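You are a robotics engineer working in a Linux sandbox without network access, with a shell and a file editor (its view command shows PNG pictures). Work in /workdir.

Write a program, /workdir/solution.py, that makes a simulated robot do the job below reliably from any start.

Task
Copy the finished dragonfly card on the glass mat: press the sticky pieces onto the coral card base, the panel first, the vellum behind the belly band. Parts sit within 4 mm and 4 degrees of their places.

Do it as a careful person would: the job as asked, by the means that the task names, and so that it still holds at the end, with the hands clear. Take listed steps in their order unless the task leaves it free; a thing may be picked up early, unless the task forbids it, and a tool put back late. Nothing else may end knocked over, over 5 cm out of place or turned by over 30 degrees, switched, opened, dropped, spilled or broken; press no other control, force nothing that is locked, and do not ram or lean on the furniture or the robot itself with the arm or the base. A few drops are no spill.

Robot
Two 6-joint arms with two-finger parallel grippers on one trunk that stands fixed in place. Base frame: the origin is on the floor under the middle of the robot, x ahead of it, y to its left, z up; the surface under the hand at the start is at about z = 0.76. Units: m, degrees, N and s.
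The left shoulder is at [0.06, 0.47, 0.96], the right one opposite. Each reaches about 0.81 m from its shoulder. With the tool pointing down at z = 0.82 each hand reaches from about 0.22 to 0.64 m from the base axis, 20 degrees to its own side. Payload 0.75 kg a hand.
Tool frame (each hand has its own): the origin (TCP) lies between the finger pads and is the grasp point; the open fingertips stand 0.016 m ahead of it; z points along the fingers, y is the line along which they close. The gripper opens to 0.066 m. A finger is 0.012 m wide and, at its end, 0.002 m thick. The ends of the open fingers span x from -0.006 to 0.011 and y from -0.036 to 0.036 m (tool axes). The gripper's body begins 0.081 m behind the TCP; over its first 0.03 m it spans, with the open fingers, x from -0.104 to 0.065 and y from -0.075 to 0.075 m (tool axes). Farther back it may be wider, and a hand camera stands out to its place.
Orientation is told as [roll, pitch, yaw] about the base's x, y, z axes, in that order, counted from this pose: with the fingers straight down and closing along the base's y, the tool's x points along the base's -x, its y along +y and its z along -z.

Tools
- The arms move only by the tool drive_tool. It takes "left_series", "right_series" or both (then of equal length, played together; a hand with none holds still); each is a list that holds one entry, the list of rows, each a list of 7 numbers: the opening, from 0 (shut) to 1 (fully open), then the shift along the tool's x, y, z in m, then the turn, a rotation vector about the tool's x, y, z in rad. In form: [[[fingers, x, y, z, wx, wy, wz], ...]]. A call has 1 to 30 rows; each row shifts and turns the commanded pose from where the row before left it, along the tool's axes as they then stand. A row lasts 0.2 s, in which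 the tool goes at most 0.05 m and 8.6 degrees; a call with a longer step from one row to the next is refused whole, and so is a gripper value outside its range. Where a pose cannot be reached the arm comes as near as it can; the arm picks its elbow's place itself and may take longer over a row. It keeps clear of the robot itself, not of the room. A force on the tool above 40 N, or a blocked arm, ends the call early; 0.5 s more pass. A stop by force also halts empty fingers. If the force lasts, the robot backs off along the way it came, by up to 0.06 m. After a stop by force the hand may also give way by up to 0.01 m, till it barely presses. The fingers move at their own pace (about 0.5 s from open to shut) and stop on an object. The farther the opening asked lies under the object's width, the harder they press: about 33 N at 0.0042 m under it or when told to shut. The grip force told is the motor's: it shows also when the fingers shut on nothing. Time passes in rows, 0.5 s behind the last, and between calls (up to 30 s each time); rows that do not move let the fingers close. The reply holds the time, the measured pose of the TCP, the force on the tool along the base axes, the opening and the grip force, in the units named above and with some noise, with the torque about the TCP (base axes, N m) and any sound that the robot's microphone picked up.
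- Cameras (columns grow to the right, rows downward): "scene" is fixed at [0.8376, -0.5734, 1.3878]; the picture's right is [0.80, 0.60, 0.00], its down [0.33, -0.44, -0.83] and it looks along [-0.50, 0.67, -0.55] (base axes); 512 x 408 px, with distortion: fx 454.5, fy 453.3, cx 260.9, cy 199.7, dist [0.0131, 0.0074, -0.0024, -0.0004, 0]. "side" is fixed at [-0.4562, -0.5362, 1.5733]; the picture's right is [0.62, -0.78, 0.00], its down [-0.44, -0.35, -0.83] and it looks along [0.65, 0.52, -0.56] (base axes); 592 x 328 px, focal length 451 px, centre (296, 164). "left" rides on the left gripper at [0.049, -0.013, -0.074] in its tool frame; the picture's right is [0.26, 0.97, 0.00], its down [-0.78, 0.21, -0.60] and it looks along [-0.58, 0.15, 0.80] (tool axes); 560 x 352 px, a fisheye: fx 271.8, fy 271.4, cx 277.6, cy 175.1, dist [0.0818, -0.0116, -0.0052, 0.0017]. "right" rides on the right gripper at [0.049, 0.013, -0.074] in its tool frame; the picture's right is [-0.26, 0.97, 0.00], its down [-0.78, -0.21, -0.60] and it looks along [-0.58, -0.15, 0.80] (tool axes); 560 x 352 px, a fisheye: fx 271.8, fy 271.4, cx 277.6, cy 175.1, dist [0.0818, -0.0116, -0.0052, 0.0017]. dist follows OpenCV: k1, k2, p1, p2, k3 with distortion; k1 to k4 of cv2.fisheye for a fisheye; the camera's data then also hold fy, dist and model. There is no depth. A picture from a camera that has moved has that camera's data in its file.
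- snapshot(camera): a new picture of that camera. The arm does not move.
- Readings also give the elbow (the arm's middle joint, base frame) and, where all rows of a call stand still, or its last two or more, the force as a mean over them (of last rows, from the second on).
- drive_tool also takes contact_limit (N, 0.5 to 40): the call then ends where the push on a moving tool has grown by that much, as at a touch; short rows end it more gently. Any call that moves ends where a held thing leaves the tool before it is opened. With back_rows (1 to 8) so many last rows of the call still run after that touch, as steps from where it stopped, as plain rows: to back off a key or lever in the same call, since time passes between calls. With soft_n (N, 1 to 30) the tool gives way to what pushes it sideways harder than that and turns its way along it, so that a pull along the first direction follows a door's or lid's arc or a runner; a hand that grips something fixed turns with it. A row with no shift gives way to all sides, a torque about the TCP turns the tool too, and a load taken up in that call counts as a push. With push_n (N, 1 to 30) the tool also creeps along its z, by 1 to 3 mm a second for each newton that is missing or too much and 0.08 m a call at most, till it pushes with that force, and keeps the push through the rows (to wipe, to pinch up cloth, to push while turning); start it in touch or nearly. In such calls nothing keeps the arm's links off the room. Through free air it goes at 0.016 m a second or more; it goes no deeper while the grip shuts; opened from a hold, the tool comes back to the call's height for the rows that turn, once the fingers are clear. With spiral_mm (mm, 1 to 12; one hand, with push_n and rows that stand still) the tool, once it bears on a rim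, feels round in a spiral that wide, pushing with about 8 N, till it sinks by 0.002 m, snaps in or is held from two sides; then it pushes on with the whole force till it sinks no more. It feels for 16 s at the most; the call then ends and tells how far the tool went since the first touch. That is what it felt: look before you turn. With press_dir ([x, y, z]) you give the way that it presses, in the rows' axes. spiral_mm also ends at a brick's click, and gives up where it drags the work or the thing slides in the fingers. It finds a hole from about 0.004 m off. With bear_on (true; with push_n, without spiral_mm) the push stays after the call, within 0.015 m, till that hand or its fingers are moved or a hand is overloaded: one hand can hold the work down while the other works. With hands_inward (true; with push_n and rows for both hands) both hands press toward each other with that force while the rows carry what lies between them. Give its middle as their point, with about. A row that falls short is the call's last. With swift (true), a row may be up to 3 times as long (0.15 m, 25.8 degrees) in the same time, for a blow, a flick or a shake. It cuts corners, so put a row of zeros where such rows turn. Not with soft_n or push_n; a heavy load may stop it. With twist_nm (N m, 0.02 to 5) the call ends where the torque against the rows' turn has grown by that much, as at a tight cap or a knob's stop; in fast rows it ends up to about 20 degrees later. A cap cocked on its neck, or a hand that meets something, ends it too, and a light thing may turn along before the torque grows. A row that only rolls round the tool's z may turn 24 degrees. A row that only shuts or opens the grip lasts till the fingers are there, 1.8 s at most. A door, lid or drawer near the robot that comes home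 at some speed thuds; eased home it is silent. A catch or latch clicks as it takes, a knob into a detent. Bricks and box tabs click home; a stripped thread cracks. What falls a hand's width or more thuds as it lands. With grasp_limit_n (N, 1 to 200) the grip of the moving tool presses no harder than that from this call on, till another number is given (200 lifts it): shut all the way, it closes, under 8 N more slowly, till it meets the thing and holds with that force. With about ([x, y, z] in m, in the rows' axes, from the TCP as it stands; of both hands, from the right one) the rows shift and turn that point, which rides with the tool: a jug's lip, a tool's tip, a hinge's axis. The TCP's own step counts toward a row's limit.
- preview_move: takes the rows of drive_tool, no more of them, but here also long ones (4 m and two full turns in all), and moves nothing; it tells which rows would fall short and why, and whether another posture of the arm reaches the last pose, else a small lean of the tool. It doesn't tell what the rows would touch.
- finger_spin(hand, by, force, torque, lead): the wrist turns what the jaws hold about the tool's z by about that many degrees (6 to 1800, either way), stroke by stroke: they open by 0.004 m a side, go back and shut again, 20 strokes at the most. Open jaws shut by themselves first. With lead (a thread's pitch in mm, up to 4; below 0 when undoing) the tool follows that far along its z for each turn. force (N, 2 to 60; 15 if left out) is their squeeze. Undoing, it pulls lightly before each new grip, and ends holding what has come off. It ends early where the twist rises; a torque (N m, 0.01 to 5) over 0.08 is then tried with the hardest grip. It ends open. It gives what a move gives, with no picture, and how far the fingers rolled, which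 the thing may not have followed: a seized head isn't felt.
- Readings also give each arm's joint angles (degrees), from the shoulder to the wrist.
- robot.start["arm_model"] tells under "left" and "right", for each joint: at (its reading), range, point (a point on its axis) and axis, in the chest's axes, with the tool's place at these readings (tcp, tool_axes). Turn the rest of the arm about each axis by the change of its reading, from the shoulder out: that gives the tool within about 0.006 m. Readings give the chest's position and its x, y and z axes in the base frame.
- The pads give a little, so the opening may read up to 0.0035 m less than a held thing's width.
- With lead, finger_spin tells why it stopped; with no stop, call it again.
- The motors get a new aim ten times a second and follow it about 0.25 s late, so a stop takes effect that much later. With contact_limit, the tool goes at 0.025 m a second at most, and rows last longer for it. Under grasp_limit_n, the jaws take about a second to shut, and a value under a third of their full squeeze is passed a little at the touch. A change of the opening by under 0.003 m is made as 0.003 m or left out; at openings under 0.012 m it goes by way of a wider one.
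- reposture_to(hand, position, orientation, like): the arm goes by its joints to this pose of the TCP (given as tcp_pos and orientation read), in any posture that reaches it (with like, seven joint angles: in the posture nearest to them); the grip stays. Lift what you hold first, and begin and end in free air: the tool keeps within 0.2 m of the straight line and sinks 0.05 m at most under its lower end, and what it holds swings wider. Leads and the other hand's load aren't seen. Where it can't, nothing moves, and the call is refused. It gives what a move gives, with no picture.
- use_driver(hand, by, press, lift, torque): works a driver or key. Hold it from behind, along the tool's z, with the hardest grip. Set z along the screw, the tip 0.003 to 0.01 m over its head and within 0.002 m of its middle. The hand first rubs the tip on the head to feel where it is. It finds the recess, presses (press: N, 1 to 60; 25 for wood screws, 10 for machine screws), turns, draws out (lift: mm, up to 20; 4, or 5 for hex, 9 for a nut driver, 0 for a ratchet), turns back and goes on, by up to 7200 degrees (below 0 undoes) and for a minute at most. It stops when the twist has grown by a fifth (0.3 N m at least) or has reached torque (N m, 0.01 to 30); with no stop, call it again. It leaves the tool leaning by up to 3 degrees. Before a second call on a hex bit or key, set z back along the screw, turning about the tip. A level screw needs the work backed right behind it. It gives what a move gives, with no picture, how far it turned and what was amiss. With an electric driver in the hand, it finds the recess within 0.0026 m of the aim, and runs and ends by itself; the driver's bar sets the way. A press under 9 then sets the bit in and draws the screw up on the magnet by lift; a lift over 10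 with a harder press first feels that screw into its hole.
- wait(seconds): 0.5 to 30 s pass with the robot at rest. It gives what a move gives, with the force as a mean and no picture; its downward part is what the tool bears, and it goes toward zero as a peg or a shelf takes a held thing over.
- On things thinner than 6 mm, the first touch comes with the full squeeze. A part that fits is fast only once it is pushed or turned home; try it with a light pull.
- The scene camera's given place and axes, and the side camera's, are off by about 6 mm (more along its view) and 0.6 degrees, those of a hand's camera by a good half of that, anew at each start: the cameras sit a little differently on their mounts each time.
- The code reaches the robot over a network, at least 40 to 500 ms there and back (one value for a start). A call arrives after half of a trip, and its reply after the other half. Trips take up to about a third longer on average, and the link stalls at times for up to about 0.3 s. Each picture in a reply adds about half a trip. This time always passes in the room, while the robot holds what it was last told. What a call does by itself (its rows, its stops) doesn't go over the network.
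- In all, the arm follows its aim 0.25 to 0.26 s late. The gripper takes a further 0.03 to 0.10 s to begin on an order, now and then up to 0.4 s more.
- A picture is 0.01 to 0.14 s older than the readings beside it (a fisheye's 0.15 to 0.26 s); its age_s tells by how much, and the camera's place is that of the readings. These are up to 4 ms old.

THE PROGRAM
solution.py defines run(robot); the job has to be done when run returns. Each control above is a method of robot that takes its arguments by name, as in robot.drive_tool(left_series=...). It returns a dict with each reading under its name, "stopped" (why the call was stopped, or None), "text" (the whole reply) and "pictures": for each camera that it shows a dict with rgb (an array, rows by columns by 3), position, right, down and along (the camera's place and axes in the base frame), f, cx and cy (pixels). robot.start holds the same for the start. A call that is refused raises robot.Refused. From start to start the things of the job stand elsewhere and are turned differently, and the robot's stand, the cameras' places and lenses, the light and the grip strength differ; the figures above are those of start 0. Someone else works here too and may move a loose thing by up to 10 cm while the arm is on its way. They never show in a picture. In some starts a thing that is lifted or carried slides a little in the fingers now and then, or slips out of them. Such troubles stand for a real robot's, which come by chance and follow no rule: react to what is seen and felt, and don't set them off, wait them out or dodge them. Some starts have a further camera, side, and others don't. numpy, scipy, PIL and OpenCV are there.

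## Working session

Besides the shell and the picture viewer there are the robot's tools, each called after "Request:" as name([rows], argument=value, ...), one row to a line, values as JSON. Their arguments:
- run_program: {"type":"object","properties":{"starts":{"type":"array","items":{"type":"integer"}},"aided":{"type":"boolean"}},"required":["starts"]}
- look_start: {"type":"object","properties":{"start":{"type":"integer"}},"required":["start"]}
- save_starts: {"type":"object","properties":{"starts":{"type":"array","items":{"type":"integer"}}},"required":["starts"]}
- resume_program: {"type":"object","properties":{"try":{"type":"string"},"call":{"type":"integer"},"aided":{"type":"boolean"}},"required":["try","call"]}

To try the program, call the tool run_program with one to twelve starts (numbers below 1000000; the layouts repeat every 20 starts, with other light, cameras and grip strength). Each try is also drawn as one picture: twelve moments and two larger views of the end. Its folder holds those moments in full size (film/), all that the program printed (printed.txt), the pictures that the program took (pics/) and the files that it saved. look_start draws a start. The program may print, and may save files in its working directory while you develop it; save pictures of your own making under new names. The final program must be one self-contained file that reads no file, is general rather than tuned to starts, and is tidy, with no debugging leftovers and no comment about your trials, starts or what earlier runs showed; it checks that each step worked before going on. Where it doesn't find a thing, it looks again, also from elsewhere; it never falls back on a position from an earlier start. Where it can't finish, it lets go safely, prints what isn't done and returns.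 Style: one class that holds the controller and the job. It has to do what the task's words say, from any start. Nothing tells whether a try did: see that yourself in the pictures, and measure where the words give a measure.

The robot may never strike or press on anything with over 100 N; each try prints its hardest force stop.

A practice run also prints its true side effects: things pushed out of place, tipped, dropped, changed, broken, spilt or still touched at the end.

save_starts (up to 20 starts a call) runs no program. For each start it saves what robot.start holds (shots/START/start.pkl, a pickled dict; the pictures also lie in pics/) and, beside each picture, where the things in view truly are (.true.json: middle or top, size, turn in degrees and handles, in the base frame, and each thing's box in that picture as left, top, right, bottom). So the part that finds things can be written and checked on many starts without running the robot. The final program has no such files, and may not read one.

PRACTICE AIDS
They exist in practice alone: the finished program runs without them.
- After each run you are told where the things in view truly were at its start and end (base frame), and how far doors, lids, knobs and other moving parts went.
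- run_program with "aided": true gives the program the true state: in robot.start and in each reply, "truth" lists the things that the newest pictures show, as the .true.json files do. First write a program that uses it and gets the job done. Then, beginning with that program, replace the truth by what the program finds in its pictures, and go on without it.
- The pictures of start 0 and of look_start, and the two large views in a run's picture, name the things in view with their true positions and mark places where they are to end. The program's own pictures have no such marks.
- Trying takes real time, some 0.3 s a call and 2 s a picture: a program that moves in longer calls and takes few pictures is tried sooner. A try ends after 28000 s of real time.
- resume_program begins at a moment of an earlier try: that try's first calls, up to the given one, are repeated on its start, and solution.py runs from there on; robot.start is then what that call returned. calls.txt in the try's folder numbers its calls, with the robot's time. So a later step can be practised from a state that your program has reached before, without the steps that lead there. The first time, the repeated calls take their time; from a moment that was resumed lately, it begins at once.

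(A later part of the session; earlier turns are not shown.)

```bash
cd /workdir && wc -l job.py spy.py && sed -n 1,420p job.py
```

```text
 1111 job.py
  107 spy.py
 1218 total
"""Assemble the dragonfly card: the panel goes on with the left hand, the toppers with the right.

The joints read some degrees off and stick, so the hand cameras lead: each picture is fitted to the known
outlines, and one Kalman filter tracks the joints' offsets, the cameras' mounts and the poses of all things.
A thing's frame lies in the middle of its top face, x to the robot's right and y away from it.
A hand's frame has the tool's axes and lies at the corner of the fingertips that leads when the hand leans.
"""
from contextlib import contextmanager, suppress
from itertools import product
from types import SimpleNamespace

import cv2
import numpy as np
from numpy.linalg import inv, norm
from scipy.optimize import lsq_linear
from scipy.spatial.transform import Rotation

MM, DEG = 0.001, np.pi / 180
HANDS = ('left', 'right')
JOINTS = [0, 1, 3, 4, 5, 6]
SHOULDER = np.eye(6)[1]
EASY_RANGE = np.radians([(-100, 100), (-60, 67), (30, 165), (-170, 170), (15, 120), (-172, 172)])
MISS_WEIGHT = np.array([100, 100, 100, 1, 1, 5])
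STIFFNESS = np.array([43, 130, 227, 10, 37, 10])
TIP = np.array([-1.7, 0, 15.6]) * MM
PAD_MIDDLE = 5.1 * MM
FULL_OPENING = 66 * MM
HOUSING = np.array([(-102, -75, -97), (-102, 75, -97)]) * MM

TABLE, BOARD_TOP, CARD_TOP, POST_TOP, PANEL_TOP = 0.760, 0.766, 0.778, 0.7818, 0.800
CROSSING, LOOKOUT, PARKED = 0.806, 0.960, 0.990
PANEL_WIDTH, PANEL_THICKNESS, PANEL_OVERHANG = 123 * MM, 2 * MM, 12 * MM
PANEL_TILT = 32 * DEG
PRESS_FORCE, GRIP_FORCE, HOLD_FORCE = 8, 5, 10
TRIES, TIGHTEST, LOOSEST, TOLERANCE = 10, 2.5, 3.6, 4

# Outlines of the die-cuts in tenths of a millimetre, counter-clockwise round their middles.
BUTTERFLY = """-44,124 -70,103 -84,74 -78,46 -54,12 -59,8 -92,11 -109,2 -120,-15 -126,-37 -110,-58 -86,-68
    -70,-67 -46,-52 -40,-53 -34,-63 -36,-85 -32,-101 -13,-119 12,-124 34,-109 42,-90 41,-68 24,-40 32,-36
    74,-44 100,-36 118,-16 126,6 126,25 112,44 80,60 64,60 22,41 18,47 22,78 10,100 -18,120"""
SMALL_DRAGONFLY = """193,136 180,141 142,140 106,123 65,91 29,50 21,49 4,64 -16,60 -22,50 -20,33 -25,26
    -100,32 -143,22 -168,9 -192,-18 -194,-35 -179,-47 -149,-55 -125,-55 -84,-46 -81,-53 -99,-83 -103,-123
    -95,-139 -80,-141 -50,-128 -30,-110 -6,-62 -3,-34 5,-28 12,-34 40,-96 51,-133 60,-141 74,-141 82,-133
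    82,-121 70,-105 35,-29 35,-13 44,-13 84,-37 126,-46 181,-38 192,-31 194,-22 173,1 146,14 99,21 38,11
    32,25 41,31 109,46 149,68 187,109"""
LARGE_DRAGONFLY = """-249,256 -255,228 -253,209 -238,166 -216,130 -252,115 -263,99 -256,88 -238,76 -221,72
    -217,64 -275,43 -293,27 -293,15 -281,2 -250,-15 -212,-25 -176,-27 -173,-34 -180,-49 -172,-57 -150,-59
    -126,-54 -80,-24 -70,-27 -136,-212 -154,-233 -156,-247 -148,-261 -128,-267 -111,-257 -108,-227 -44,-62
    -38,-57 -30,-62 -27,-81 -17,-100 14,-123 34,-120 42,-104 41,-85 48,-81 98,-118 151,-137 173,-138
    211,-128 213,-117 205,-86 209,-82 241,-83 248,-77 243,-63 211,-28 273,-3 293,19 283,47 265,67 231,89
    170,105 87,96 10,71 5,79 23,90 32,105 25,132 11,141 -3,142 -19,135 -30,120 -38,119 -82,198 -126,241
    -153,256 -187,266 -223,267"""

PEARLS = [(-2.4, -12.7), (23.9, -5.1), (-53.3, 2.2), (-9.2, 23.4), (52, 30.7), (17, 31.9), (-47.8, 52), (-1.1, 76.1)]
PALE_PINK = [(-0.4, 1, 0), (1, -0.7, 0)]

# The parts in the order of work, in mm and degrees. colour: the mix of red, green and blue that is higher
# inside the outline than outside; place: the top's middle on the model card; spots: where to press; seat: the
# post on the topper board; grip: x, y and turn; width and depth: of that grip; droop: how far it hangs down.
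PARTS = {
    'panel': dict(outline=(123, 173), colours=[(1, -1, 0)], thickness=2, place=(0, 0, 2),
                  spots=[(0, 0), (0, 60), (0, -60)]),
    'vellum': dict(outline=(123, 27), colours=PALE_PINK, thickness=0.4, place=(0, -44, 2.5),
                   spots=[(0, 0), (-25, 0), (-50, 0), (25, 0), (50, 0)],
                   seat=(0, -75), grip=(26, 0, 0), width=27, depth=8.5, droop=55),
    'band': dict(outline=(123, 27), colours=[(0.1, -1, 0.6)], thickness=0.7, place=(0, -44, 3.2),
                 spots=[(0, 0), (-40, 0), (40, 0)], seat=(0, -20), grip=(0, 0, 0), width=26.5, depth=3),
    'large dragonfly': dict(outline=LARGE_DRAGONFLY, colours=PALE_PINK, thickness=4, place=(-28.5, -28.2, 6.8),
                            spots=[(-3, 5)], seat=(-52, 56), grip=(-4, -4.8, -23.5), width=46.5, depth=4.5,
                            overlaps=['band']),
    'label': dict(outline=(55, 13.5), colours=[(-0.75, 0.5, 0.5)], thickness=2.5, place=(34.2, 48.7, 4.5),
                  spots=[(0, 0)], seat=(55, 35), grip=(0, 0, 0), width=13, depth=3),
    'small dragonfly': dict(outline=SMALL_DRAGONFLY, colours=PALE_PINK, thickness=4, place=(32, 11.9, 6),
                            spots=[(3, -1)], seat=(52, 84), grip=(2.9, -3.3, 22.5), width=22.5, depth=4),
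    'butterfly': dict(outline=BUTTERFLY, colours=PALE_PINK, thickness=4, place=(-30.6, 57.1, 6),
                      spots=[(0, 1)], seat=(98, -50), grip=(-0.3, -0.6, -32), width=18.5, depth=4),
}
BASES = {
    'card': dict(outline=(133, 181), colours=[(1, -0.5, 0)]),
    'board': dict(outline=(240, 200), colours=[(0, 0, -1)]),
}

# A finger's silhouette as its camera sees it, in mm (the hand's frame, y counted outward from the pad).
FINGER_EDGES = [((9.85, 2.43, -1.09), (17.24, 17.99, -37.46)),
                ((5.54, 0, -0.1), (0.51, 0, -0.5)),
                ((-0.14, -0.05, -1.04), (-14.8, 4.02, -41.55))]
FINGER_MIDDLE = (4.7, 8, -17.6)
FINGER_SHADOW = [(10.2, 2, 0.3), (10.2, 0, 0.3), (0, 0, -0.1), (-14.8, 4, -41.6), (-29.3, 8, -81.6), (-58.3, 8, -115.6),
                 (-58.3, 90, -115.6), (23.7, 90, -50.6), (23.7, 27, -45.6), (17.2, 18, -37.6)]


def frame(axes, origin):
    return np.vstack([np.column_stack([axes, origin]), [0, 0, 0, 1]])


def rotation(vector):
    return cv2.Rodrigues(np.array(vector, float))[0]


def shift(x=0.0, y=0.0, z=0.0):
    return frame(np.eye(3), [x, y, z])


def turn(x=0.0, y=0.0, z=0.0):
    return frame(rotation([x, y, z]), [0, 0, 0])


def step_of(pose):
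    """A pose as shift and rotation vector."""
    return np.r_[pose[:3, 3], Rotation.from_matrix(pose[:3, :3]).as_rotvec()]


def pose_of(step):
    return frame(rotation(step[3:]), step[:3])


def gap(start, goal):
    """The shift and the turn, along the base's axes, from one pose to another."""
    return np.r_[goal[:3, 3] - start[:3, 3], step_of(goal @ inv(start))[3:]]


def carry(pose, points):
    return points @ pose[:3, :3].T + pose[:3, 3]


def unit(vectors):
    return vectors / (norm(vectors, axis=-1, keepdims=True) + 1e-12)


def level(x, y, z):
    """The frame of a thing that lies square to the robot."""
    return shift(x, y, z) @ turn(z=-90 * DEG)


def levelled(pose):
    return shift(*pose[:3, 3]) @ turn(z=np.arctan2(pose[1, 0], pose[0, 0]))


def leaning(hand, angle=30 * DEG):
    """A hand in the frame of what it touches: the fingers close along y and the wrist leans to its own side."""
    return turn(z=np.pi * (hand == 'left')) @ turn(y=np.pi + angle)


def spread(slide, lift, tilt, spin):
    """The doubt about a flat thing's pose, from millimetres and degrees."""
    return np.array([slide * MM, slide * MM, lift * MM, tilt * DEG, tilt * DEG, spin * DEG])


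def eased(count):
    parts = np.linspace(0, 1, count + 1)[1:]
    return parts ** 2 * (3 - 2 * parts)


class CardMaker:
    """A step that goes wrong raises InterruptedError and is tried afresh; a RuntimeError ends the job."""

    def __init__(self, robot):
        self.robot = robot
        self.now = robot.start
        self.arms = {hand: self.make_arm(hand) for hand in HANDS}
        self.things = {}
        self.slots = {}
        self.doubt = np.zeros((0, 0))
        for hand in HANDS:
            self.add_unknown((hand, 'joints'), np.array([1, 1, 1, 3, 3, 3]) * DEG)
            self.add_unknown((hand, 'camera'), np.r_[3 * MM, 3 * MM, 6 * MM, [0.4 * DEG] * 3])
        for name, facts in {**BASES, **PARTS}.items():
            self.add_thing(name, **facts)
        self.add_unknown('fingers', np.zeros(6))
        self.allowance = np.eye(4)

    # ---------------------------------------------------------------- kinematics

    def make_arm(self, hand):
        model = self.now['arm_model'][hand]
        chest = np.array(self.now['chest position'])
        picture = self.now['pictures'][hand]
        camera_axes = Rotation.from_matrix(np.transpose([picture['right'], picture['down'], picture['along']]))
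        tool_axes = Rotation.from_matrix(np.transpose(model['tool_axes']))
        return SimpleNamespace(
            at=np.radians(model['at'])[JOINTS], limits=np.radians(model['range'])[JOINTS],
            points=np.array(model['point'])[JOINTS] + chest, axes=unit(np.array(model['axis'])[JOINTS]),
            tip=frame(tool_axes.as_matrix(), model['tcp'] + chest) @ shift(*TIP),
            mount=inv(self.reading(hand)) @ frame(camera_axes.as_matrix(), picture['position']), aligned=False,
            offsets=np.zeros(6), aim=self.reading(hand), grip=1.0,
            slack=np.radians([[0, -0.95, -0.55, 0, 0, 0], [0.15, 1.05, 0.33, 0, 0, 0]]).T,
            slack_doubt=np.array([np.diag([0.5, width]) ** 2 for width in (0.1, 0.4, 0.15, 0, 0, 0)]) * DEG ** 2)

    def reading(self, hand):
        axes = Rotation.from_euler('xyz', self.now[hand + '_orientation'], degrees=True).as_matrix() * [-1, 1, -1]
        return frame(axes, self.now[hand + '_tcp_pos']) @ shift(*TIP)

    def forward(self, hand, angles):
        """The hand's pose at these joint angles, and its Jacobian."""
        arm = self.arms[hand]
        pose, points, axes = np.eye(4), [], []
        for point, axis, angle in zip(arm.points, arm.axes, angles - arm.at):
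            points.append(carry(pose, point))
            axes.append(pose[:3, :3] @ axis)
            swing = rotation(axis * angle)
            pose = pose @ frame(swing, point - swing @ point)
        pose = pose @ arm.tip
        return pose, np.hstack([np.cross(axes, pose[:3, 3] - points), axes]).T

    def angles(self, hand):
        """The joint readings, sharpened by the finer reading of the tool's pose."""
        angles = np.radians(self.now[hand + '_joint angles'])[JOINTS]
        pose, jacobian = self.forward(hand, angles)
        weight = np.repeat([7.0, 1.2], 3)
        system = np.vstack([jacobian * weight[:, None], np.eye(6)])
        target = np.r_[gap(pose, self.reading(hand)) * weight, np.zeros(6)]
        return angles + np.linalg.lstsq(system, target, rcond=None)[0]

    def stance(self, hand, angles=None):
        """The hand's true pose and Jacobian at these readings or the present ones, as far as pictures have shown."""
        return self.forward(hand, (self.angles(hand) if angles is None else angles) + self.arms[hand].offsets)

    def inverse(self, hand, goal, angles=None):
        """The readings that bring the hand nearest to a pose; at the end of a joint's range it tilts."""
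        angles = np.clip(self.angles(hand) if angles is None else angles, *EASY_RANGE.T)
        for _ in range(40):
            pose, jacobian = self.stance(hand, angles)
            bounds = np.clip(EASY_RANGE.T - angles, -0.2, 0.2)
            change = lsq_linear(jacobian * MISS_WEIGHT[:, None], gap(pose, goal) * MISS_WEIGHT, bounds, 'bvls').x
            angles = angles + change
            if np.abs(change).max() < 1e-4:
                break
        return angles

    def posture_for(self, hand, goal):
        """The same from the present readings, unless the wrist gets nearer when it is unwound first."""
        present = self.angles(hand)
        unwound = np.r_[present[:3], 0, 50 * DEG, present[3] + present[5]]
        postures = [self.inverse(hand, goal, seed) for seed in (present, unwound)]
        kept, fresh = (norm(gap(self.stance(hand, angles)[0], goal) * MISS_WEIGHT) for angles in postures)
        return postures[int(fresh < kept - 3 * DEG)]

    def nearest(self, hand, goal):
        return self.stance(hand, self.posture_for(hand, goal))[0]

    # ---------------------------------------------------------------- motion

    def command(self, hand, aims, **options):
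        arm, rows = self.arms[hand], []
        for aim in aims:
            step = step_of(shift(*TIP) @ inv(arm.aim) @ aim @ shift(*-TIP))
            count = int(max(1, np.ceil(norm(step[:3]) / 0.048), np.ceil(norm(step[3:]) / 0.145)))
            step /= count
            rows += [[arm.grip, *rotation(step[3:] * i).T @ step[:3], *step[3:]] for i in range(count)]
            arm.aim = aim
        for first in range(0, len(rows), 30):
            series = [np.array(rows[first:first + 30]).tolist()]
            self.now = self.robot.drive_tool(**{hand + '_series': series}, **options)
            if self.now['stopped']:
                arm.aim = self.forward(hand, self.aim_for(hand, self.angles(hand), 0))[0]
                arm.slack_doubt[:, 0, 0] += (0.5 * DEG) ** 2
                raise InterruptedError(self.now['stopped'])

    def load_on(self, hand, angles):
        """The shoulder's sag and friction grow with the arm's reach."""
        reach = norm(self.forward(hand, angles)[1][:2, 0])
        return 1 + SHOULDER * (reach - 0.55) / 0.7

    def aim_for(self, hand, angles, way):
        """A joint rests short of its aim by a sag, and by its friction in the way that it went."""
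        arm = self.arms[hand]
        aim = angles + (arm.slack[:, 0] + way * arm.slack[:, 1]) * self.load_on(hand, angles)
        return np.clip(aim, arm.limits[:, 0] + DEG, arm.limits[:, 1] - DEG)

    def follow(self, hand, path, free=True):
        """Lead the joints through a list of readings. In free air they are left relaxed, so that they don't creep."""
        start = mark = self.angles(hand)
        aims, way, run = [], np.zeros(6), np.zeros(6)
        for angles in path:
            moves = np.abs(angles - mark) > 0.03 * DEG
            turned = moves & (np.sign(angles - mark) != way)
            way = np.where(turned, np.sign(angles - mark), way)
            run = np.where(turned, 0, run) + moves * np.abs(angles - mark)
            mark = np.where(moves, angles, mark)
            aims.append(self.aim_for(hand, angles, way))
        aims += [aims[-1]] * 2
        rest = [self.aim_for(hand, path[-1], 0)] * free
        self.command(hand, [self.forward(hand, aim)[0] for aim in aims + rest])
        if free:
            self.learn_slack(hand, aims[-1], self.angles(hand) - start, way, run)

    def learn_slack(self, hand, aimed, moved, way, run):
        arm, angles = self.arms[hand], self.angles(hand)
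        drift = 0.04 * DEG + 0.015 * norm(moved[1:3]) + 0.004 * norm(moved)
        for joint, seen in enumerate((aimed - angles) / self.load_on(hand, angles)):
            sticky = arm.slack[joint, 1] > 0
            row = np.array([1, way[joint]])
            doubt = arm.slack_doubt[joint] + np.diag([1, 0.1 * sticky]) * drift ** 2
            if sticky and run[joint] > 0 and moved[joint] * way[joint] < 0.03 * DEG and abs(moved[joint]) < 0.2 * DEG:
                arm.slack[joint] += np.array([way[joint], 0.5]) * np.clip(run[joint], 0.1 * DEG, 0.2 * DEG) / 2
            elif run[joint] > 0 or not sticky:
                limit = 0.15 * DEG + 0.5 * abs(moved[joint]) if sticky else 2 * DEG
                gain = doubt @ row / (row @ doubt @ row + ((0.08 if sticky else 0.25) * DEG) ** 2)
                arm.slack[joint] += gain * np.clip(seen - row @ arm.slack[joint], -limit, limit)
                doubt = doubt - np.outer(gain, row @ doubt)
            arm.slack[joint, 1] = np.clip(arm.slack[joint, 1], 0.02 * DEG * sticky, 2.5 * DEG)
            arm.slack_doubt[joint] = doubt

    def glide(self, hand, end, pace=30 * MM):
        """Turn each joint evenly, so that the hand goes by about pace a row."""
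        start = self.angles(hand)
        count = int(np.abs(end - start).max() * 0.55 / pace) + 2
        self.follow(hand, start + np.outer(eased(count), end - start))

    def trace(self, hand, poses):
        path = [self.angles(hand)]
        for pose in poses:
            path.append(self.inverse(hand, pose, path[-1]))
        self.follow(hand, path[1:])

    def line(self, hand, goal, pace=15 * MM):
        """Go straight, turning as even turns of the joints would; a long way arches where the housing hangs low."""
        start, end = self.angles(hand), self.posture_for(hand, goal)
        first, last = self.stance(hand)[0], self.stance(hand, end)[0]
        if norm(gap(last, goal)[:3]) > 10 * MM:
            raise InterruptedError(f'the {hand} hand cannot reach there')
        way, path = gap(first, last)[:3], []
        room = max(0, norm(way) - 0.08)
        for part in eased(int(max(norm(way), np.abs(end - start).max() * 0.15) / pace) + 2):
            angles = start + (end - start) * part
            pose = frame(self.stance(hand, angles)[0][:3, :3], first[:3, 3] + way * part)
            arch = np.clip(POST_TOP + 12 * MM - carry(pose, HOUSING)[:, 2].min(), 0, room * part * (1 - part))
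            path.append(self.inverse(hand, shift(z=arch) @ pose, angles))
        self.follow(hand, path)

    def cross(self, hand, goal, pace=20 * MM):
        """Go to a pose by a way that clears all that lies on the table."""
        start = self.stance(hand)[0]
        if start[2, 3] < CROSSING - 3 * MM:
            self.rise(hand, CROSSING - start[2, 3])
        self.line(hand, shift(z=max(0, CROSSING - goal[2, 3])) @ goal, pace)
        if goal[2, 3] < CROSSING - 3 * MM:
            self.line(hand, goal, 6 * MM)

    def settle(self, hand, goal, within=1 * MM):
        goal = self.nearest(hand, goal)
        for _ in range(6):
            miss = gap(self.stance(hand)[0], goal)
            if norm(miss[:3]) < within and norm(miss[3:]) < DEG:
                return
            self.line(hand, goal, 4 * MM)

    def rise(self, hand, height, pace=4 * MM):
        self.glide(hand, self.angles(hand) + SHOULDER * height / self.stance(hand)[1][2, 1], pace)

    def alight(self, hand, goal):
        """Come down on a pose: the other joints are trimmed first, and the shoulder alone does the last bit."""
        stalls = 0
        for step in range(10):
            angles, end = self.angles(hand), self.inverse(hand, goal)
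            end[3:] = np.where(np.abs(end - angles)[3:] < 0.7 * DEG, angles[3:], end[3:])
            pose, jacobian = self.stance(hand, end)
            end[:3] += np.linalg.solve(jacobian[:3, :3], gap(pose, goal)[:3])
            height = (angles - end)[1] * jacobian[2, 1]
            astray = np.abs(end - angles) * np.maximum(norm(jacobian[:3], axis=0), 0.1) > 0.6 * MM
            clearance = gap(goal, self.stance(hand)[0])[2]
            astray &= (SHOULDER == 0) & (step < 5) & (clearance > 2 * MM)
            if height < 0.5 * MM and not astray.any() or stalls == 2:
                return
            left = min(clearance, 5 * MM) if astray.any() else 0.35 * height * (height > 2 * MM)
            end = np.where(astray | (SHOULDER == 1), end + SHOULDER * left / jacobian[2, 1], angles)
            self.glide(hand, end, 3 * MM)
            stalls += left == 0 and (self.angles(hand) - angles)[1] < 0.03 * DEG

    def bear_down(self, hand, force):
        """Bend each joint's spring by its share of a downward force at the fingertips; gives the way back."""
        angles, jacobian = self.angles(hand), self.stance(hand)[1]
        bend = -force * jacobian[2] / STIFFNESS - SHOULDER * 2 * MM / jacobian[2, 1]
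        self.follow(hand, angles + np.outer([0.1, 0.3, 0.6, 1], bend), free=False)
        return angles + np.outer([1, 0.6, 0.3, 0], bend)

    @contextmanager
    def bearing_down(self, hand, force):
        way_back = self.bear_down(hand, force)
        yield
        self.follow(hand, way_back, free=False)
        self.rise(hand, 12 * MM)

    def set_grip(self, hand, opening, force=200):
        arm = self.arms[hand]
        arm.grip = float(np.clip(opening / FULL_OPENING, 0, 1))
        self.command(hand, [arm.aim], grasp_limit_n=force)
        return self.now[hand + '_gripper_width']

    def open_wide(self, hand):
        if self.arms[hand].grip < 1:
            self.set_grip(hand, FULL_OPENING)

    def reposture(self, hand, goal):
        """Go to a pose by the robot's own move, after which its commanded pose is known exactly."""
        tool = goal @ shift(*-TIP)
        orientation = Rotation.from_matrix(tool[:3, :3] * [-1, 1, -1]).as_euler('xyz', degrees=True)
        like = np.insert(np.degrees(self.inverse(hand, goal)), 2, 0)
        self.now = self.robot.reposture_to(hand=hand, position=tool[:3, 3].tolist(),
                                           orientation=orientation.tolist(), like=like.tolist())
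        self.arms[hand].aim = goal

    # ---------------------------------------------------------------- what is known of hands and things

    def add_unknown(self, name, doubt):
        self.slots[name] = slice(len(self.doubt), len(self.doubt) + 6)
        self.doubt = np.pad(self.doubt, (0, 6))
        self.loosen(name, doubt)

    def loosen(self, name, doubt):
        slot = self.slots[name]
        self.doubt[slot, slot] += np.diag(np.square(doubt))

    def add_thing(self, name, outline, colours, thickness=0, place=(0, 0, 0), spots=(), seat=(0, 0), grip=(0, 0, 0),
                  width=0, depth=0, droop=0, overlaps=()):
        if isinstance(outline, str):
            corners = np.array([pair.split(',') for pair in outline.split()], float) * MM / 10
        else:
            corners = np.array([(1, 1), (-1, 1), (-1, -1), (1, -1)]) * outline * MM / 2
        ring = np.vstack([corners, corners[:1]])
```

```bash
cd /workdir && sed -n 420,800p job.py
```

```text
        ring = np.vstack([corners, corners[:1]])
        along = np.r_[0, np.cumsum(norm(np.diff(ring, axis=0), axis=1))]
        marks = np.linspace(0, along[-1], 150, endpoint=False) + along[-1] / 300
        before, points, after = (np.column_stack([np.interp(marks + lead, along, ring[:, 0]),
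                                                  np.interp(marks + lead, along, ring[:, 1]), 0 * marks])
                                 for lead in (-0.6 * MM, 0, 0.6 * MM))
        smooth = norm(after - before, axis=1) > 1.1 * MM
        tangents = unit(after - before)[smooth]
        self.things[name] = SimpleNamespace(
            name=name, corners=corners, colours=np.float32(colours), colour=np.float32(colours[0]),
            points=points[smooth], tangents=tangents,
            normals=np.cross(tangents, [0, 0, 1]), sides=tangents[:, :2] ** 2,
            thickness=thickness * MM, place=shift(*np.array(place) * MM),
            spots=[shift(x * MM, y * MM) for x, y in spots],
            seat=shift(seat[0] * MM, seat[1] * MM, POST_TOP - BOARD_TOP + thickness * MM),
            grip=shift(grip[0] * MM, grip[1] * MM) @ turn(z=grip[2] * DEG), width=width * MM, depth=depth * MM,
            droop=droop * MM, overlaps=overlaps, reach=6 if width else 13, pose=np.eye(4), holder=None, taken_at=None,
            astray=False)
        self.add_unknown(name, np.zeros(6))

    def put(self, name, pose, doubt, holder=None):
        """Start afresh on a thing's pose, which counts from its holder's hand or from the base."""
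        slot = self.slots[name]
        self.doubt[slot, :] = self.doubt[:, slot] = 0
        self.loosen(name, doubt)
        self.things[name].pose, self.things[name].holder = pose, holder

    def where(self, name):
        thing = self.things[name]
        return self.stance(thing.holder)[0] @ thing.pose if thing.holder else thing.pose

    def place_of(self, name):
        return self.where('card') @ self.things[name].place

    def laid_flat(self, name):
        """A part's pose, made level and brought to the height of its place."""
        pose = levelled(self.where(name))
        return shift(z=self.place_of(name)[2, 3] - pose[2, 3]) @ pose

    def over_card(self, name):
        return np.all(np.abs(inv(self.where('card')) @ self.where(name))[:2, 3] < self.things['card'].corners[0] + 12 * MM)

    def in_place(self, name, within):
        """Whether a part lies within so many millimetres and degrees of its place."""
        miss = step_of(inv(self.place_of(name)) @ self.where(name))
        return norm(miss[:2]) < within * MM and abs(miss[5]) < within * DEG

    def correct(self, change):
        for hand, arm in self.arms.items():
            arm.offsets = arm.offsets + change[self.slots[hand, 'joints']]
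            arm.mount = arm.mount @ pose_of(change[self.slots[hand, 'camera']])
        for name, thing in self.things.items():
            thing.pose = thing.pose @ pose_of(change[self.slots[name]])

    # ---------------------------------------------------------------- seeing

    def snap(self, hand):
        return self.make_view(hand, self.robot.snapshot(camera=hand)['pictures'][hand])

    def make_view(self, hand, picture):
        """A picture with the arms' readings, a mask of what the fingers leave clear, and its shadows lifted."""
        view = SimpleNamespace(hand=hand, lens=picture, rgb=picture['rgb'].astype(np.float32),
                               angles={h: self.angles(h) for h in HANDS}, opening=self.now[hand + '_gripper_width'])
        hidden = np.zeros(view.rgb.shape[:2], np.uint8)
        corners = np.array(FINGER_SHADOW) * MM + [0, view.opening / 2, 0]
        ring = np.linspace(corners, np.roll(corners, -1, axis=0), 8, axis=1).reshape(-1, 3)
        for side in ([1, 1, 1], [1, -1, 1]):
            pixels = self.project(view, carry(inv(self.arms[hand].mount), ring * side))
            cv2.fillPoly(hidden, [np.int32(pixels + 0.5)], 1)
        view.clear = np.float32(1 - cv2.dilate(hidden, np.ones((5, 5))))
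        light, share = (cv2.GaussianBlur(image, (0, 0), 8) for image in (view.rgb.max(axis=2) * view.clear, view.clear))
        view.even = view.rgb * (150 / (light / (share + 1e-3) + 12))[..., None]
        self.loosen((hand, 'joints'), np.array([0.03, 0.03, 0.03, 0.1, 0.1, 0.1]) * DEG)
        return view

    def without(self, view, *names):
        """The same view, with what these things cover left out."""
        clear = view.clear.copy()
        for thing in (self.things[name] for name in names):
            pixels = self.project(view, carry(inv(self.camera(view)) @ self.seen_at(view, thing), thing.points))
            cv2.fillPoly(clear, [np.int32(pixels + 0.5)], 0)
            cv2.polylines(clear, [np.int32(pixels + 0.5)], True, 0, 3)
        return SimpleNamespace(**{**vars(view), 'clear': clear})

    def camera(self, view):
        return self.stance(view.hand, view.angles[view.hand])[0] @ self.arms[view.hand].mount

    def seen_at(self, view, thing):
        return self.stance(thing.holder, view.angles[thing.holder])[0] @ thing.pose if thing.holder else thing.pose

    @staticmethod
    def project(view, points):
        """Pixels of points that are given in the fisheye camera's frame."""
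        lens = view.lens
        radius = norm(points[..., :2], axis=-1) + 1e-12
        angle = np.minimum(np.arctan2(radius, points[..., 2]), 1.3)
        scale = angle * np.polyval([*lens['dist'][::-1], 1], angle ** 2) / radius
        return points[..., :2] * scale[..., None] * [lens['f'], lens['fy']] + [lens['cx'], lens['cy']]

    @staticmethod
    def sample(image, pixels):
        pixels = pixels.astype(np.float32)
        return cv2.remap(image, pixels[..., 0], pixels[..., 1], cv2.INTER_LINEAR)

    def find_edges(self, view, thing, reach):
        """Across each point of the outline, the steepest fall in the thing's colour within reach."""
        pose = inv(self.camera(view)) @ self.seen_at(view, thing)
        pixels, ahead, outward = (self.project(view, carry(pose, thing.points + 1e-4 * lead))
                                  for lead in (0, thing.tangents, thing.normals))
        ahead = unit(ahead - pixels)
        across = ahead[:, ::-1] * [-1, 1]
        across *= np.sign(np.sum(across * (outward - pixels), axis=1, keepdims=True))
        offsets = np.arange(-reach - 1.5, reach + 1.6, 0.5)
        probes = pixels[:, None] + offsets[:, None] * across[:, None]
        image = view.even @ thing.colour
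        profile = sum(self.sample(image, probes + side * ahead[:, None]) for side in (-1, 0, 1)) / 3
        free = self.sample(view.clear, probes) > 0.99
        if thing.holder and thing.droop:
            free[thing.points[:, 0] < 0] = False
        fall = np.where(free[:, :-4] & free[:, 4:], profile[:, :-4] - profile[:, 4:], np.nan)
        offsets = offsets[2:-2]
        best = np.nan_to_num(fall * np.exp(-0.5 * (offsets / (reach + 1)) ** 2))[:, 1:-1].argmax(axis=1) + 1
        before, peak, after = (fall[np.arange(len(best)), best + i] for i in (-1, 0, 1))
        bulge = 2 * peak - before - after
        found = (peak > 4) & (bulge > 1e-3) & (np.abs(before - after) < 2 * bulge)
        if found.any():
            found &= peak > 0.25 * np.median(peak[found])
        miss = offsets[best][found] + 0.25 * (after - before)[found] / bulge[found]
        return SimpleNamespace(thing=thing, points=thing.points, sides=thing.sides, found=found, miss=miss,
                               across=across[found], pixels=pixels[found] + miss[:, None] * across[found],
                               in_view=np.isfinite(fall[:, len(offsets) // 2]))

    def find_pearls(self, view, thing, reach):
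        """The brightest speck within reach of each pearl on the panel; it counts as ten points of an edge each way."""
        points = np.pad(np.array(PEARLS) * MM, ((0, 0), (0, 1)))
        expected = self.project(view, carry(inv(self.camera(view)) @ self.seen_at(view, thing), points))
        green = cv2.GaussianBlur(view.even[..., 1], (0, 0), 1)
        ring = cv2.circle(np.zeros((13, 13), np.uint8), (6, 6), 6, 1)
        specks = green * view.clear * (green - cv2.dilate(green, ring) > 6)
        steps = np.arange(-reach, reach + 0.1, 0.2)
        probes = np.float32(expected[:, None] + np.dstack(np.meshgrid(steps, steps)).reshape(-1, 2))
        light = cv2.remap(green, probes, None, cv2.INTER_CUBIC) * (self.sample(specks, probes) > 0)
        pixels = probes[np.arange(len(points)), light.argmax(axis=1)]
        which, across = np.repeat(np.arange(len(points)), 20), np.tile(np.eye(2), (10 * len(points), 1))
        found = (light.max(axis=1) > 0)[which]
        return SimpleNamespace(thing=thing, points=points[which], sides=across, found=found,
                               miss=norm(pixels - expected, axis=1)[which][found], across=across[found],
                               pixels=pixels[which][found], in_view=self.sample(view.clear, expected[None])[0, which] > 0.99)

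    def edge_equations(self, view, edges):
        """How far the found edges lie from the expected ones, and how that hangs on each unknown."""
        camera, pose = self.camera(view), self.seen_at(view, edges.thing)
        points = carry(pose, edges.points[edges.found])
        miss, *nudged = (np.sum((edges.pixels - self.project(view, carry(inv(camera), points + nudge)))
                                * edges.across, axis=1) for nudge in np.vstack([np.zeros(3), 1e-5 * np.eye(3)]))
        slope = (miss - np.array(nudged)).T / 1e-5

        def about(origin, axes):
            return np.hstack([slope @ axes, np.cross(points - origin[:3, 3], slope) @ axes])

        rows = np.zeros((len(points), len(self.doubt)))
        rows[:, self.slots[edges.thing.name]] += about(pose, pose[:3, :3])
        rows[:, self.slots[view.hand, 'camera']] -= about(camera, camera[:3, :3])
        for hand, sign in ((view.hand, -1), (edges.thing.holder, 1)):
            if hand:
                tool, jacobian = self.stance(hand, view.angles[hand])
                rows[:, self.slots[hand, 'joints']] += sign * about(tool, np.eye(3)) @ jacobian
        return rows, miss

    @staticmethod
    def support(edges, whole):
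        """The share of the visible outline that the picture bears out, along the worse of the thing's two axes.

        Unless the whole pose is asked for, an axis whose edges are out of sight is left out.
        """
        hits = np.zeros(len(edges.points))
        hits[edges.found] = np.abs(edges.miss) < 0.9
        seen, least = edges.in_view @ edges.sides, np.maximum(0.2 * edges.sides.sum(axis=0), 6)
        shares = hits @ edges.sides / np.maximum(seen, least)
        return shares[whole | (seen >= least)].min(initial=shares.max())

    def shows_pattern(self, view, thing):
        """Lattice and lettering tell the band and the label from plain strips, and brightness from the mat's grid."""
        inside = thing.points * np.array([[(0.8, 0.6, 0)], [(0.8, 0.3, 0)], [(0.8, 0, 0)]])
        pixels = self.project(view, carry(inv(self.camera(view)) @ self.seen_at(view, thing), inside))
        clear, light = self.sample(view.clear, pixels) > 0.99, view.rgb.max(axis=2)
        shades, lights = (self.sample(image, pixels)[clear] for image in (view.even[..., 1], light))
        return (clear.any() and np.ptp(np.percentile(shades, [10, 90])) > 13
                and np.median(lights) > 0.2 * np.percentile(light, 95))

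    def fit(self, view, thing, reach=6, share=0.55, whole=False):
        """Fit hands and things to one outline (an iterated Kalman step); undone if the outline isn't there."""
        # The right camera sees the panel over the card, against which its edges hardly show.
        find = self.find_pearls if (view.hand, thing.name) == ('right', 'panel') else self.find_edges
        arms = [(arm, arm.offsets, arm.mount) for arm in self.arms.values()]
        poses = [(other, other.pose) for other in self.things.values()]
        total = np.zeros(len(self.doubt))
        for span in [r for r in (20, 13, 9, 6, 4, 3, 2, 2) if r <= reach]:
            edges = find(view, thing, span)
            for _ in range(3):
                rows, miss = self.edge_equations(view, edges)
                pull = self.doubt @ (rows.T / (1 + (miss / (0.3 * span)) ** 2) / 0.8 ** 2)
                system = np.eye(len(total)) + pull @ rows
                change = np.linalg.solve(system, pull @ (miss + rows @ total)) - total
                self.correct(change)
                total += change
        patterned = thing.name not in ('band', 'label') or self.shows_pattern(view, thing)
        if patterned and self.support(find(view, thing, 2), whole) >= share:
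            self.doubt = np.linalg.solve(system, self.doubt)
            self.doubt = (self.doubt + self.doubt.T) / 2
            return True
        for arm, offsets, mount in arms:
            arm.offsets, arm.mount = offsets, mount
        for other, pose in poses:
            other.pose = pose
        return False

    def search(self, view, thing, plane, span, swing):
        """Slide and turn the outline over a plane; the three poses at which the picture's edges suit it best."""
        radius = norm(thing.corners, axis=1).max()
        grain = np.clip(radius / 45, 0.6 * MM, 2 * MM)
        size = int(radius / grain) + 2
        xs, ys = (np.arange(-n, n + 1) * grain for n in (np.array(span) / grain).astype(int) + size)
        grid = carry(plane, np.stack([*np.meshgrid(xs, ys), np.zeros((len(ys), len(xs)))], axis=-1))
        pixels = self.project(view, carry(inv(self.camera(view)), grid))
        # The card is told from the panel, which is much like it, by the teal platform round it.
        image = np.minimum(view.even @ [1, -0.85, 0], 0) if thing.name == 'card' else view.even @ thing.colour
        image = cv2.GaussianBlur(self.sample(np.float32(image), pixels), (0, 0), 1.2)
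        clear = np.uint8(self.sample(view.clear, pixels) > 0.99)
        slope = np.dstack(np.gradient(image)[::-1]) * cv2.erode(clear, np.ones((5, 5)))[..., None]
        slope /= norm(slope, axis=2, keepdims=True) + 3
        yaws, scores = np.linspace(-swing, swing, 2 * int(swing * radius / grain / 2.5) + 3), []
        for yaw in yaws:
            cells = np.round(carry(turn(z=yaw), thing.points) / grain).astype(int) + size
            stencil = np.zeros((2 * size + 1, 2 * size + 1, 2), np.float32)
            np.add.at(stencil, (cells[:, 1], cells[:, 0]), -carry(turn(z=yaw), thing.normals)[:, :2] / len(cells))
            scores.append(cv2.matchTemplate(np.float32(slope), stencil, cv2.TM_CCORR))
        turns, scores, poses = yaws[np.argmax(scores, axis=0)], np.max(scores, axis=0), []
        for _ in range(3):
            column, row = cv2.minMaxLoc(scores)[3]
            poses.append(plane @ shift(xs[column + size], ys[row + size]) @ turn(z=turns[row, column]))
            cv2.circle(scores, (column, row), 10, -1, cv2.FILLED)
        return poses

    def discover(self, view, name, planes, span, swing, doubt):
        """Search planes for a thing and fit it, a clear match before a fair one; if none fits, all stays as it was."""
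        thing = self.things[name]
        known = thing.pose, self.doubt.copy()
        poses = [pose for rank in zip(*(self.search(view, thing, plane, span, swing) for plane in planes)) for pose in rank]
        for share, pose in product((0.85, self.fair_share(thing)), poses):
            self.put(name, inv(self.stance(thing.holder)[0]) @ pose if thing.holder else pose, doubt, thing.holder)
            if self.fit(view, thing, thing.reach, share, whole=not thing.holder):
                return True
        thing.pose, self.doubt = known
        return False

    @staticmethod
    def fair_share(thing):
        """Less is asked of a held thing, which the fingers hide, and of the label, which is as white as the table."""
        return 0.45 if thing.holder or thing.name == 'label' else 0.65

    def align_camera(self, view):
        """Find how the hand's camera sits by the outline of the hand's own fingers before something bright."""
        arm, points, tangents, normals = self.arms[view.hand], [], [], []
        for side in ([1, 1, 1], [1, -1, 1]):
            for start, end in np.array(FINGER_EDGES) * MM:
                line = np.linspace(start, end, int(norm(end - start) / (2.2 * MM)) + 4)
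                points.append((line + [0, view.opening / 2, 0]) * side)
                tangents.append(np.tile(unit(end - start), (len(line), 1)) * side)
                normals.append(unit(line - np.array(FINGER_MIDDLE) * MM) * side)
        fingers = SimpleNamespace(name='fingers', colour=np.float32([-1, 0, 0]), points=np.vstack(points),
                                  tangents=np.vstack(tangents), normals=np.vstack(normals),
                                  pose=np.eye(4), holder=view.hand, droop=0)
        fingers.sides = np.repeat(np.eye(2), len(fingers.points) // 2, axis=0)
        bare = SimpleNamespace(**{**vars(view), 'even': view.rgb, 'clear': np.ones_like(view.clear)})
        image = cv2.GaussianBlur(np.log(view.rgb.max(axis=2) + 10), (0, 0), 1.5)
        steps = np.arange(-10, 10.1, 1) * MM
        shifts = np.stack(np.meshgrid(steps, steps, 1.8 * steps), axis=-1).reshape(-1, 1, 3)
        inside, outside = (self.sample(image, self.project(view, carry(inv(arm.mount), fingers.points + lead) - shifts))
                           for lead in (-1.5 * MM * fingers.normals, 1.5 * MM * fingers.normals))
        best = shifts[np.tanh(2 * (outside - inside)).sum(axis=1).argmax(), 0]
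        # What earlier pictures have tied to the mount moves along with it.
        slot = self.slots[view.hand, 'camera']
        ties = self.doubt[:, slot][:, :3]
        change = ties @ np.linalg.solve(ties[slot][:3], best)
        self.correct(change)
        arm.aligned = self.fit(bare, fingers, 9, 0.55, whole=True)
        if not arm.aligned:
            self.correct(-change)
        return arm.aligned

    # ---------------------------------------------------------------- finding things

    def held(self):
        return [name for name, thing in self.things.items() if thing.holder]

    def lookouts(self, hand, y):
        """Views from above, beginning at this place across the table, each with the spot that it looks at."""
        side = 1 if hand == 'left' else -1
        for x, aside in ((0.39, 0), (0.39, 0.1), (0.39, -0.1), (0.45, 0.03), (0.33, -0.03), (0.39, 0.2), (0.39, -0.2)):
            spot = x, side * np.clip(side * y + aside, -0.12, 0.5)
            self.cross(hand, level(spot[0], spot[1] + side * 0.03, LOOKOUT) @ leaning(hand))
            yield self.without(self.snap(hand), *self.held()), spot

    def survey(self, hand, name, y, height, *apart):
        """Find one of the big flat things anew."""
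        for view, spot in self.lookouts(hand, y):
            if self.discover(self.without(view, *apart), name, [level(*spot, height)], (0.18, 0.12), 35 * DEG,
                             spread(10, 0.1, 0.05, 3)):
                if self.arms[hand].aligned:
                    return
                self.cross(hand, shift(z=45 * MM) @ self.where(name) @ leaning(hand))
                if self.align_camera(self.snap(hand)):
                    return self.survey(hand, name, self.where(name)[1, 3], height, *apart)
        raise RuntimeError(f'the {name} is not to be seen')

    def find_card(self):
        self.survey('right', 'card', self.where('card')[1, 3], CARD_TOP)

    def find_board(self):
        self.survey('right', 'board', self.where('card')[1, 3] - 0.24, BOARD_TOP)

    def see_card(self, view, reach=6):
        """The card has a little play on its platform, so it is fitted anew in each view of it."""
        view = self.without(view, *self.held())
        self.loosen('card', spread(0.7, 0, 0, 0.2))
        if self.fit(view, self.things['card'], reach):
            return True
        self.loosen('card', spread(4, 0, 0, 1))
        return self.fit(view, self.things['card'], 20, 0.8, whole=True)

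    def see(self, view, name):
        """Fit a part that lies where it is expected, or near by."""
        thing = self.things[name]
        view = self.without(view, *thing.overlaps)
        span, swing, tilt = {'right': (0.01, 10, 0.5), 'left': (0.045, 20, 2), None: (0.03, 40, 2)}[thing.holder]
        self.loosen(name, spread(1.5, 0.3, 0.2, 1.5))
        return (self.fit(view, thing, thing.reach, self.fair_share(thing), whole=not thing.holder)
                or self.discover(view, name, [self.where(name)], (span, span), swing * DEG, spread(2, 0.7 * tilt, tilt, 3)))

    def look_at(self, name):
        """Look at a topper from close by, and at the card too if it lies there."""
        thing = self.things[name]
        self.cross('right', shift(z=35 * MM) @ levelled(thing.pose) @ turn(z=step_of(thing.grip)[5] / 2) @ leaning('right'))
        self.open_wide('right')
        view = self.snap('right')
        if self.over_card(name) and not self.see_card(view):
            on_card = inv(self.where('card')) @ thing.pose
            self.find_card()
            self.put(name, self.where('card') @ on_card, spread(2, 1, 1, 2))
            raise InterruptedError('the card was not where it had been')
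        return self.see(view, name)

    def look_at_seat(self, name):
        self.put(name, self.where('board') @ self.things[name].seat, spread(1.5, 0.3, 0.1, 1.5))
        return self.look_at(name)

    def find_topper(self, name):
        """Look where it was left, then on its post wherever the board now stands, then all over the table."""
        thing = self.things[name]
        if thing.taken_at is None:
            if self.look_at_seat(name):
                return
            self.find_board()
            if self.look_at_seat(name):
                return
        elif not thing.astray and self.look_at(name):
            return
        thing.astray, swing = False, np.pi / 2 if len(thing.corners) == 4 else np.pi
        self.open_wide('right')
        for view, spot in self.lookouts('right', thing.pose[1, 3]):
            planes = [level(*spot, height + thing.thickness) for height in (CARD_TOP + PANEL_THICKNESS, BOARD_TOP)]
            for thing.colour in thing.colours:
                if self.discover(view, name, planes, (0.12, 0.14), swing, spread(3, 6, 6, 4)) and self.look_at(name):
                    return
        raise RuntimeError(f'the {name} is not to be seen')

    # ---------------------------------------------------------------- the panel

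    @staticmethod
    def under_edge(panel, raised, pitch, opening, depth, hinge=PANEL_WIDTH):
```

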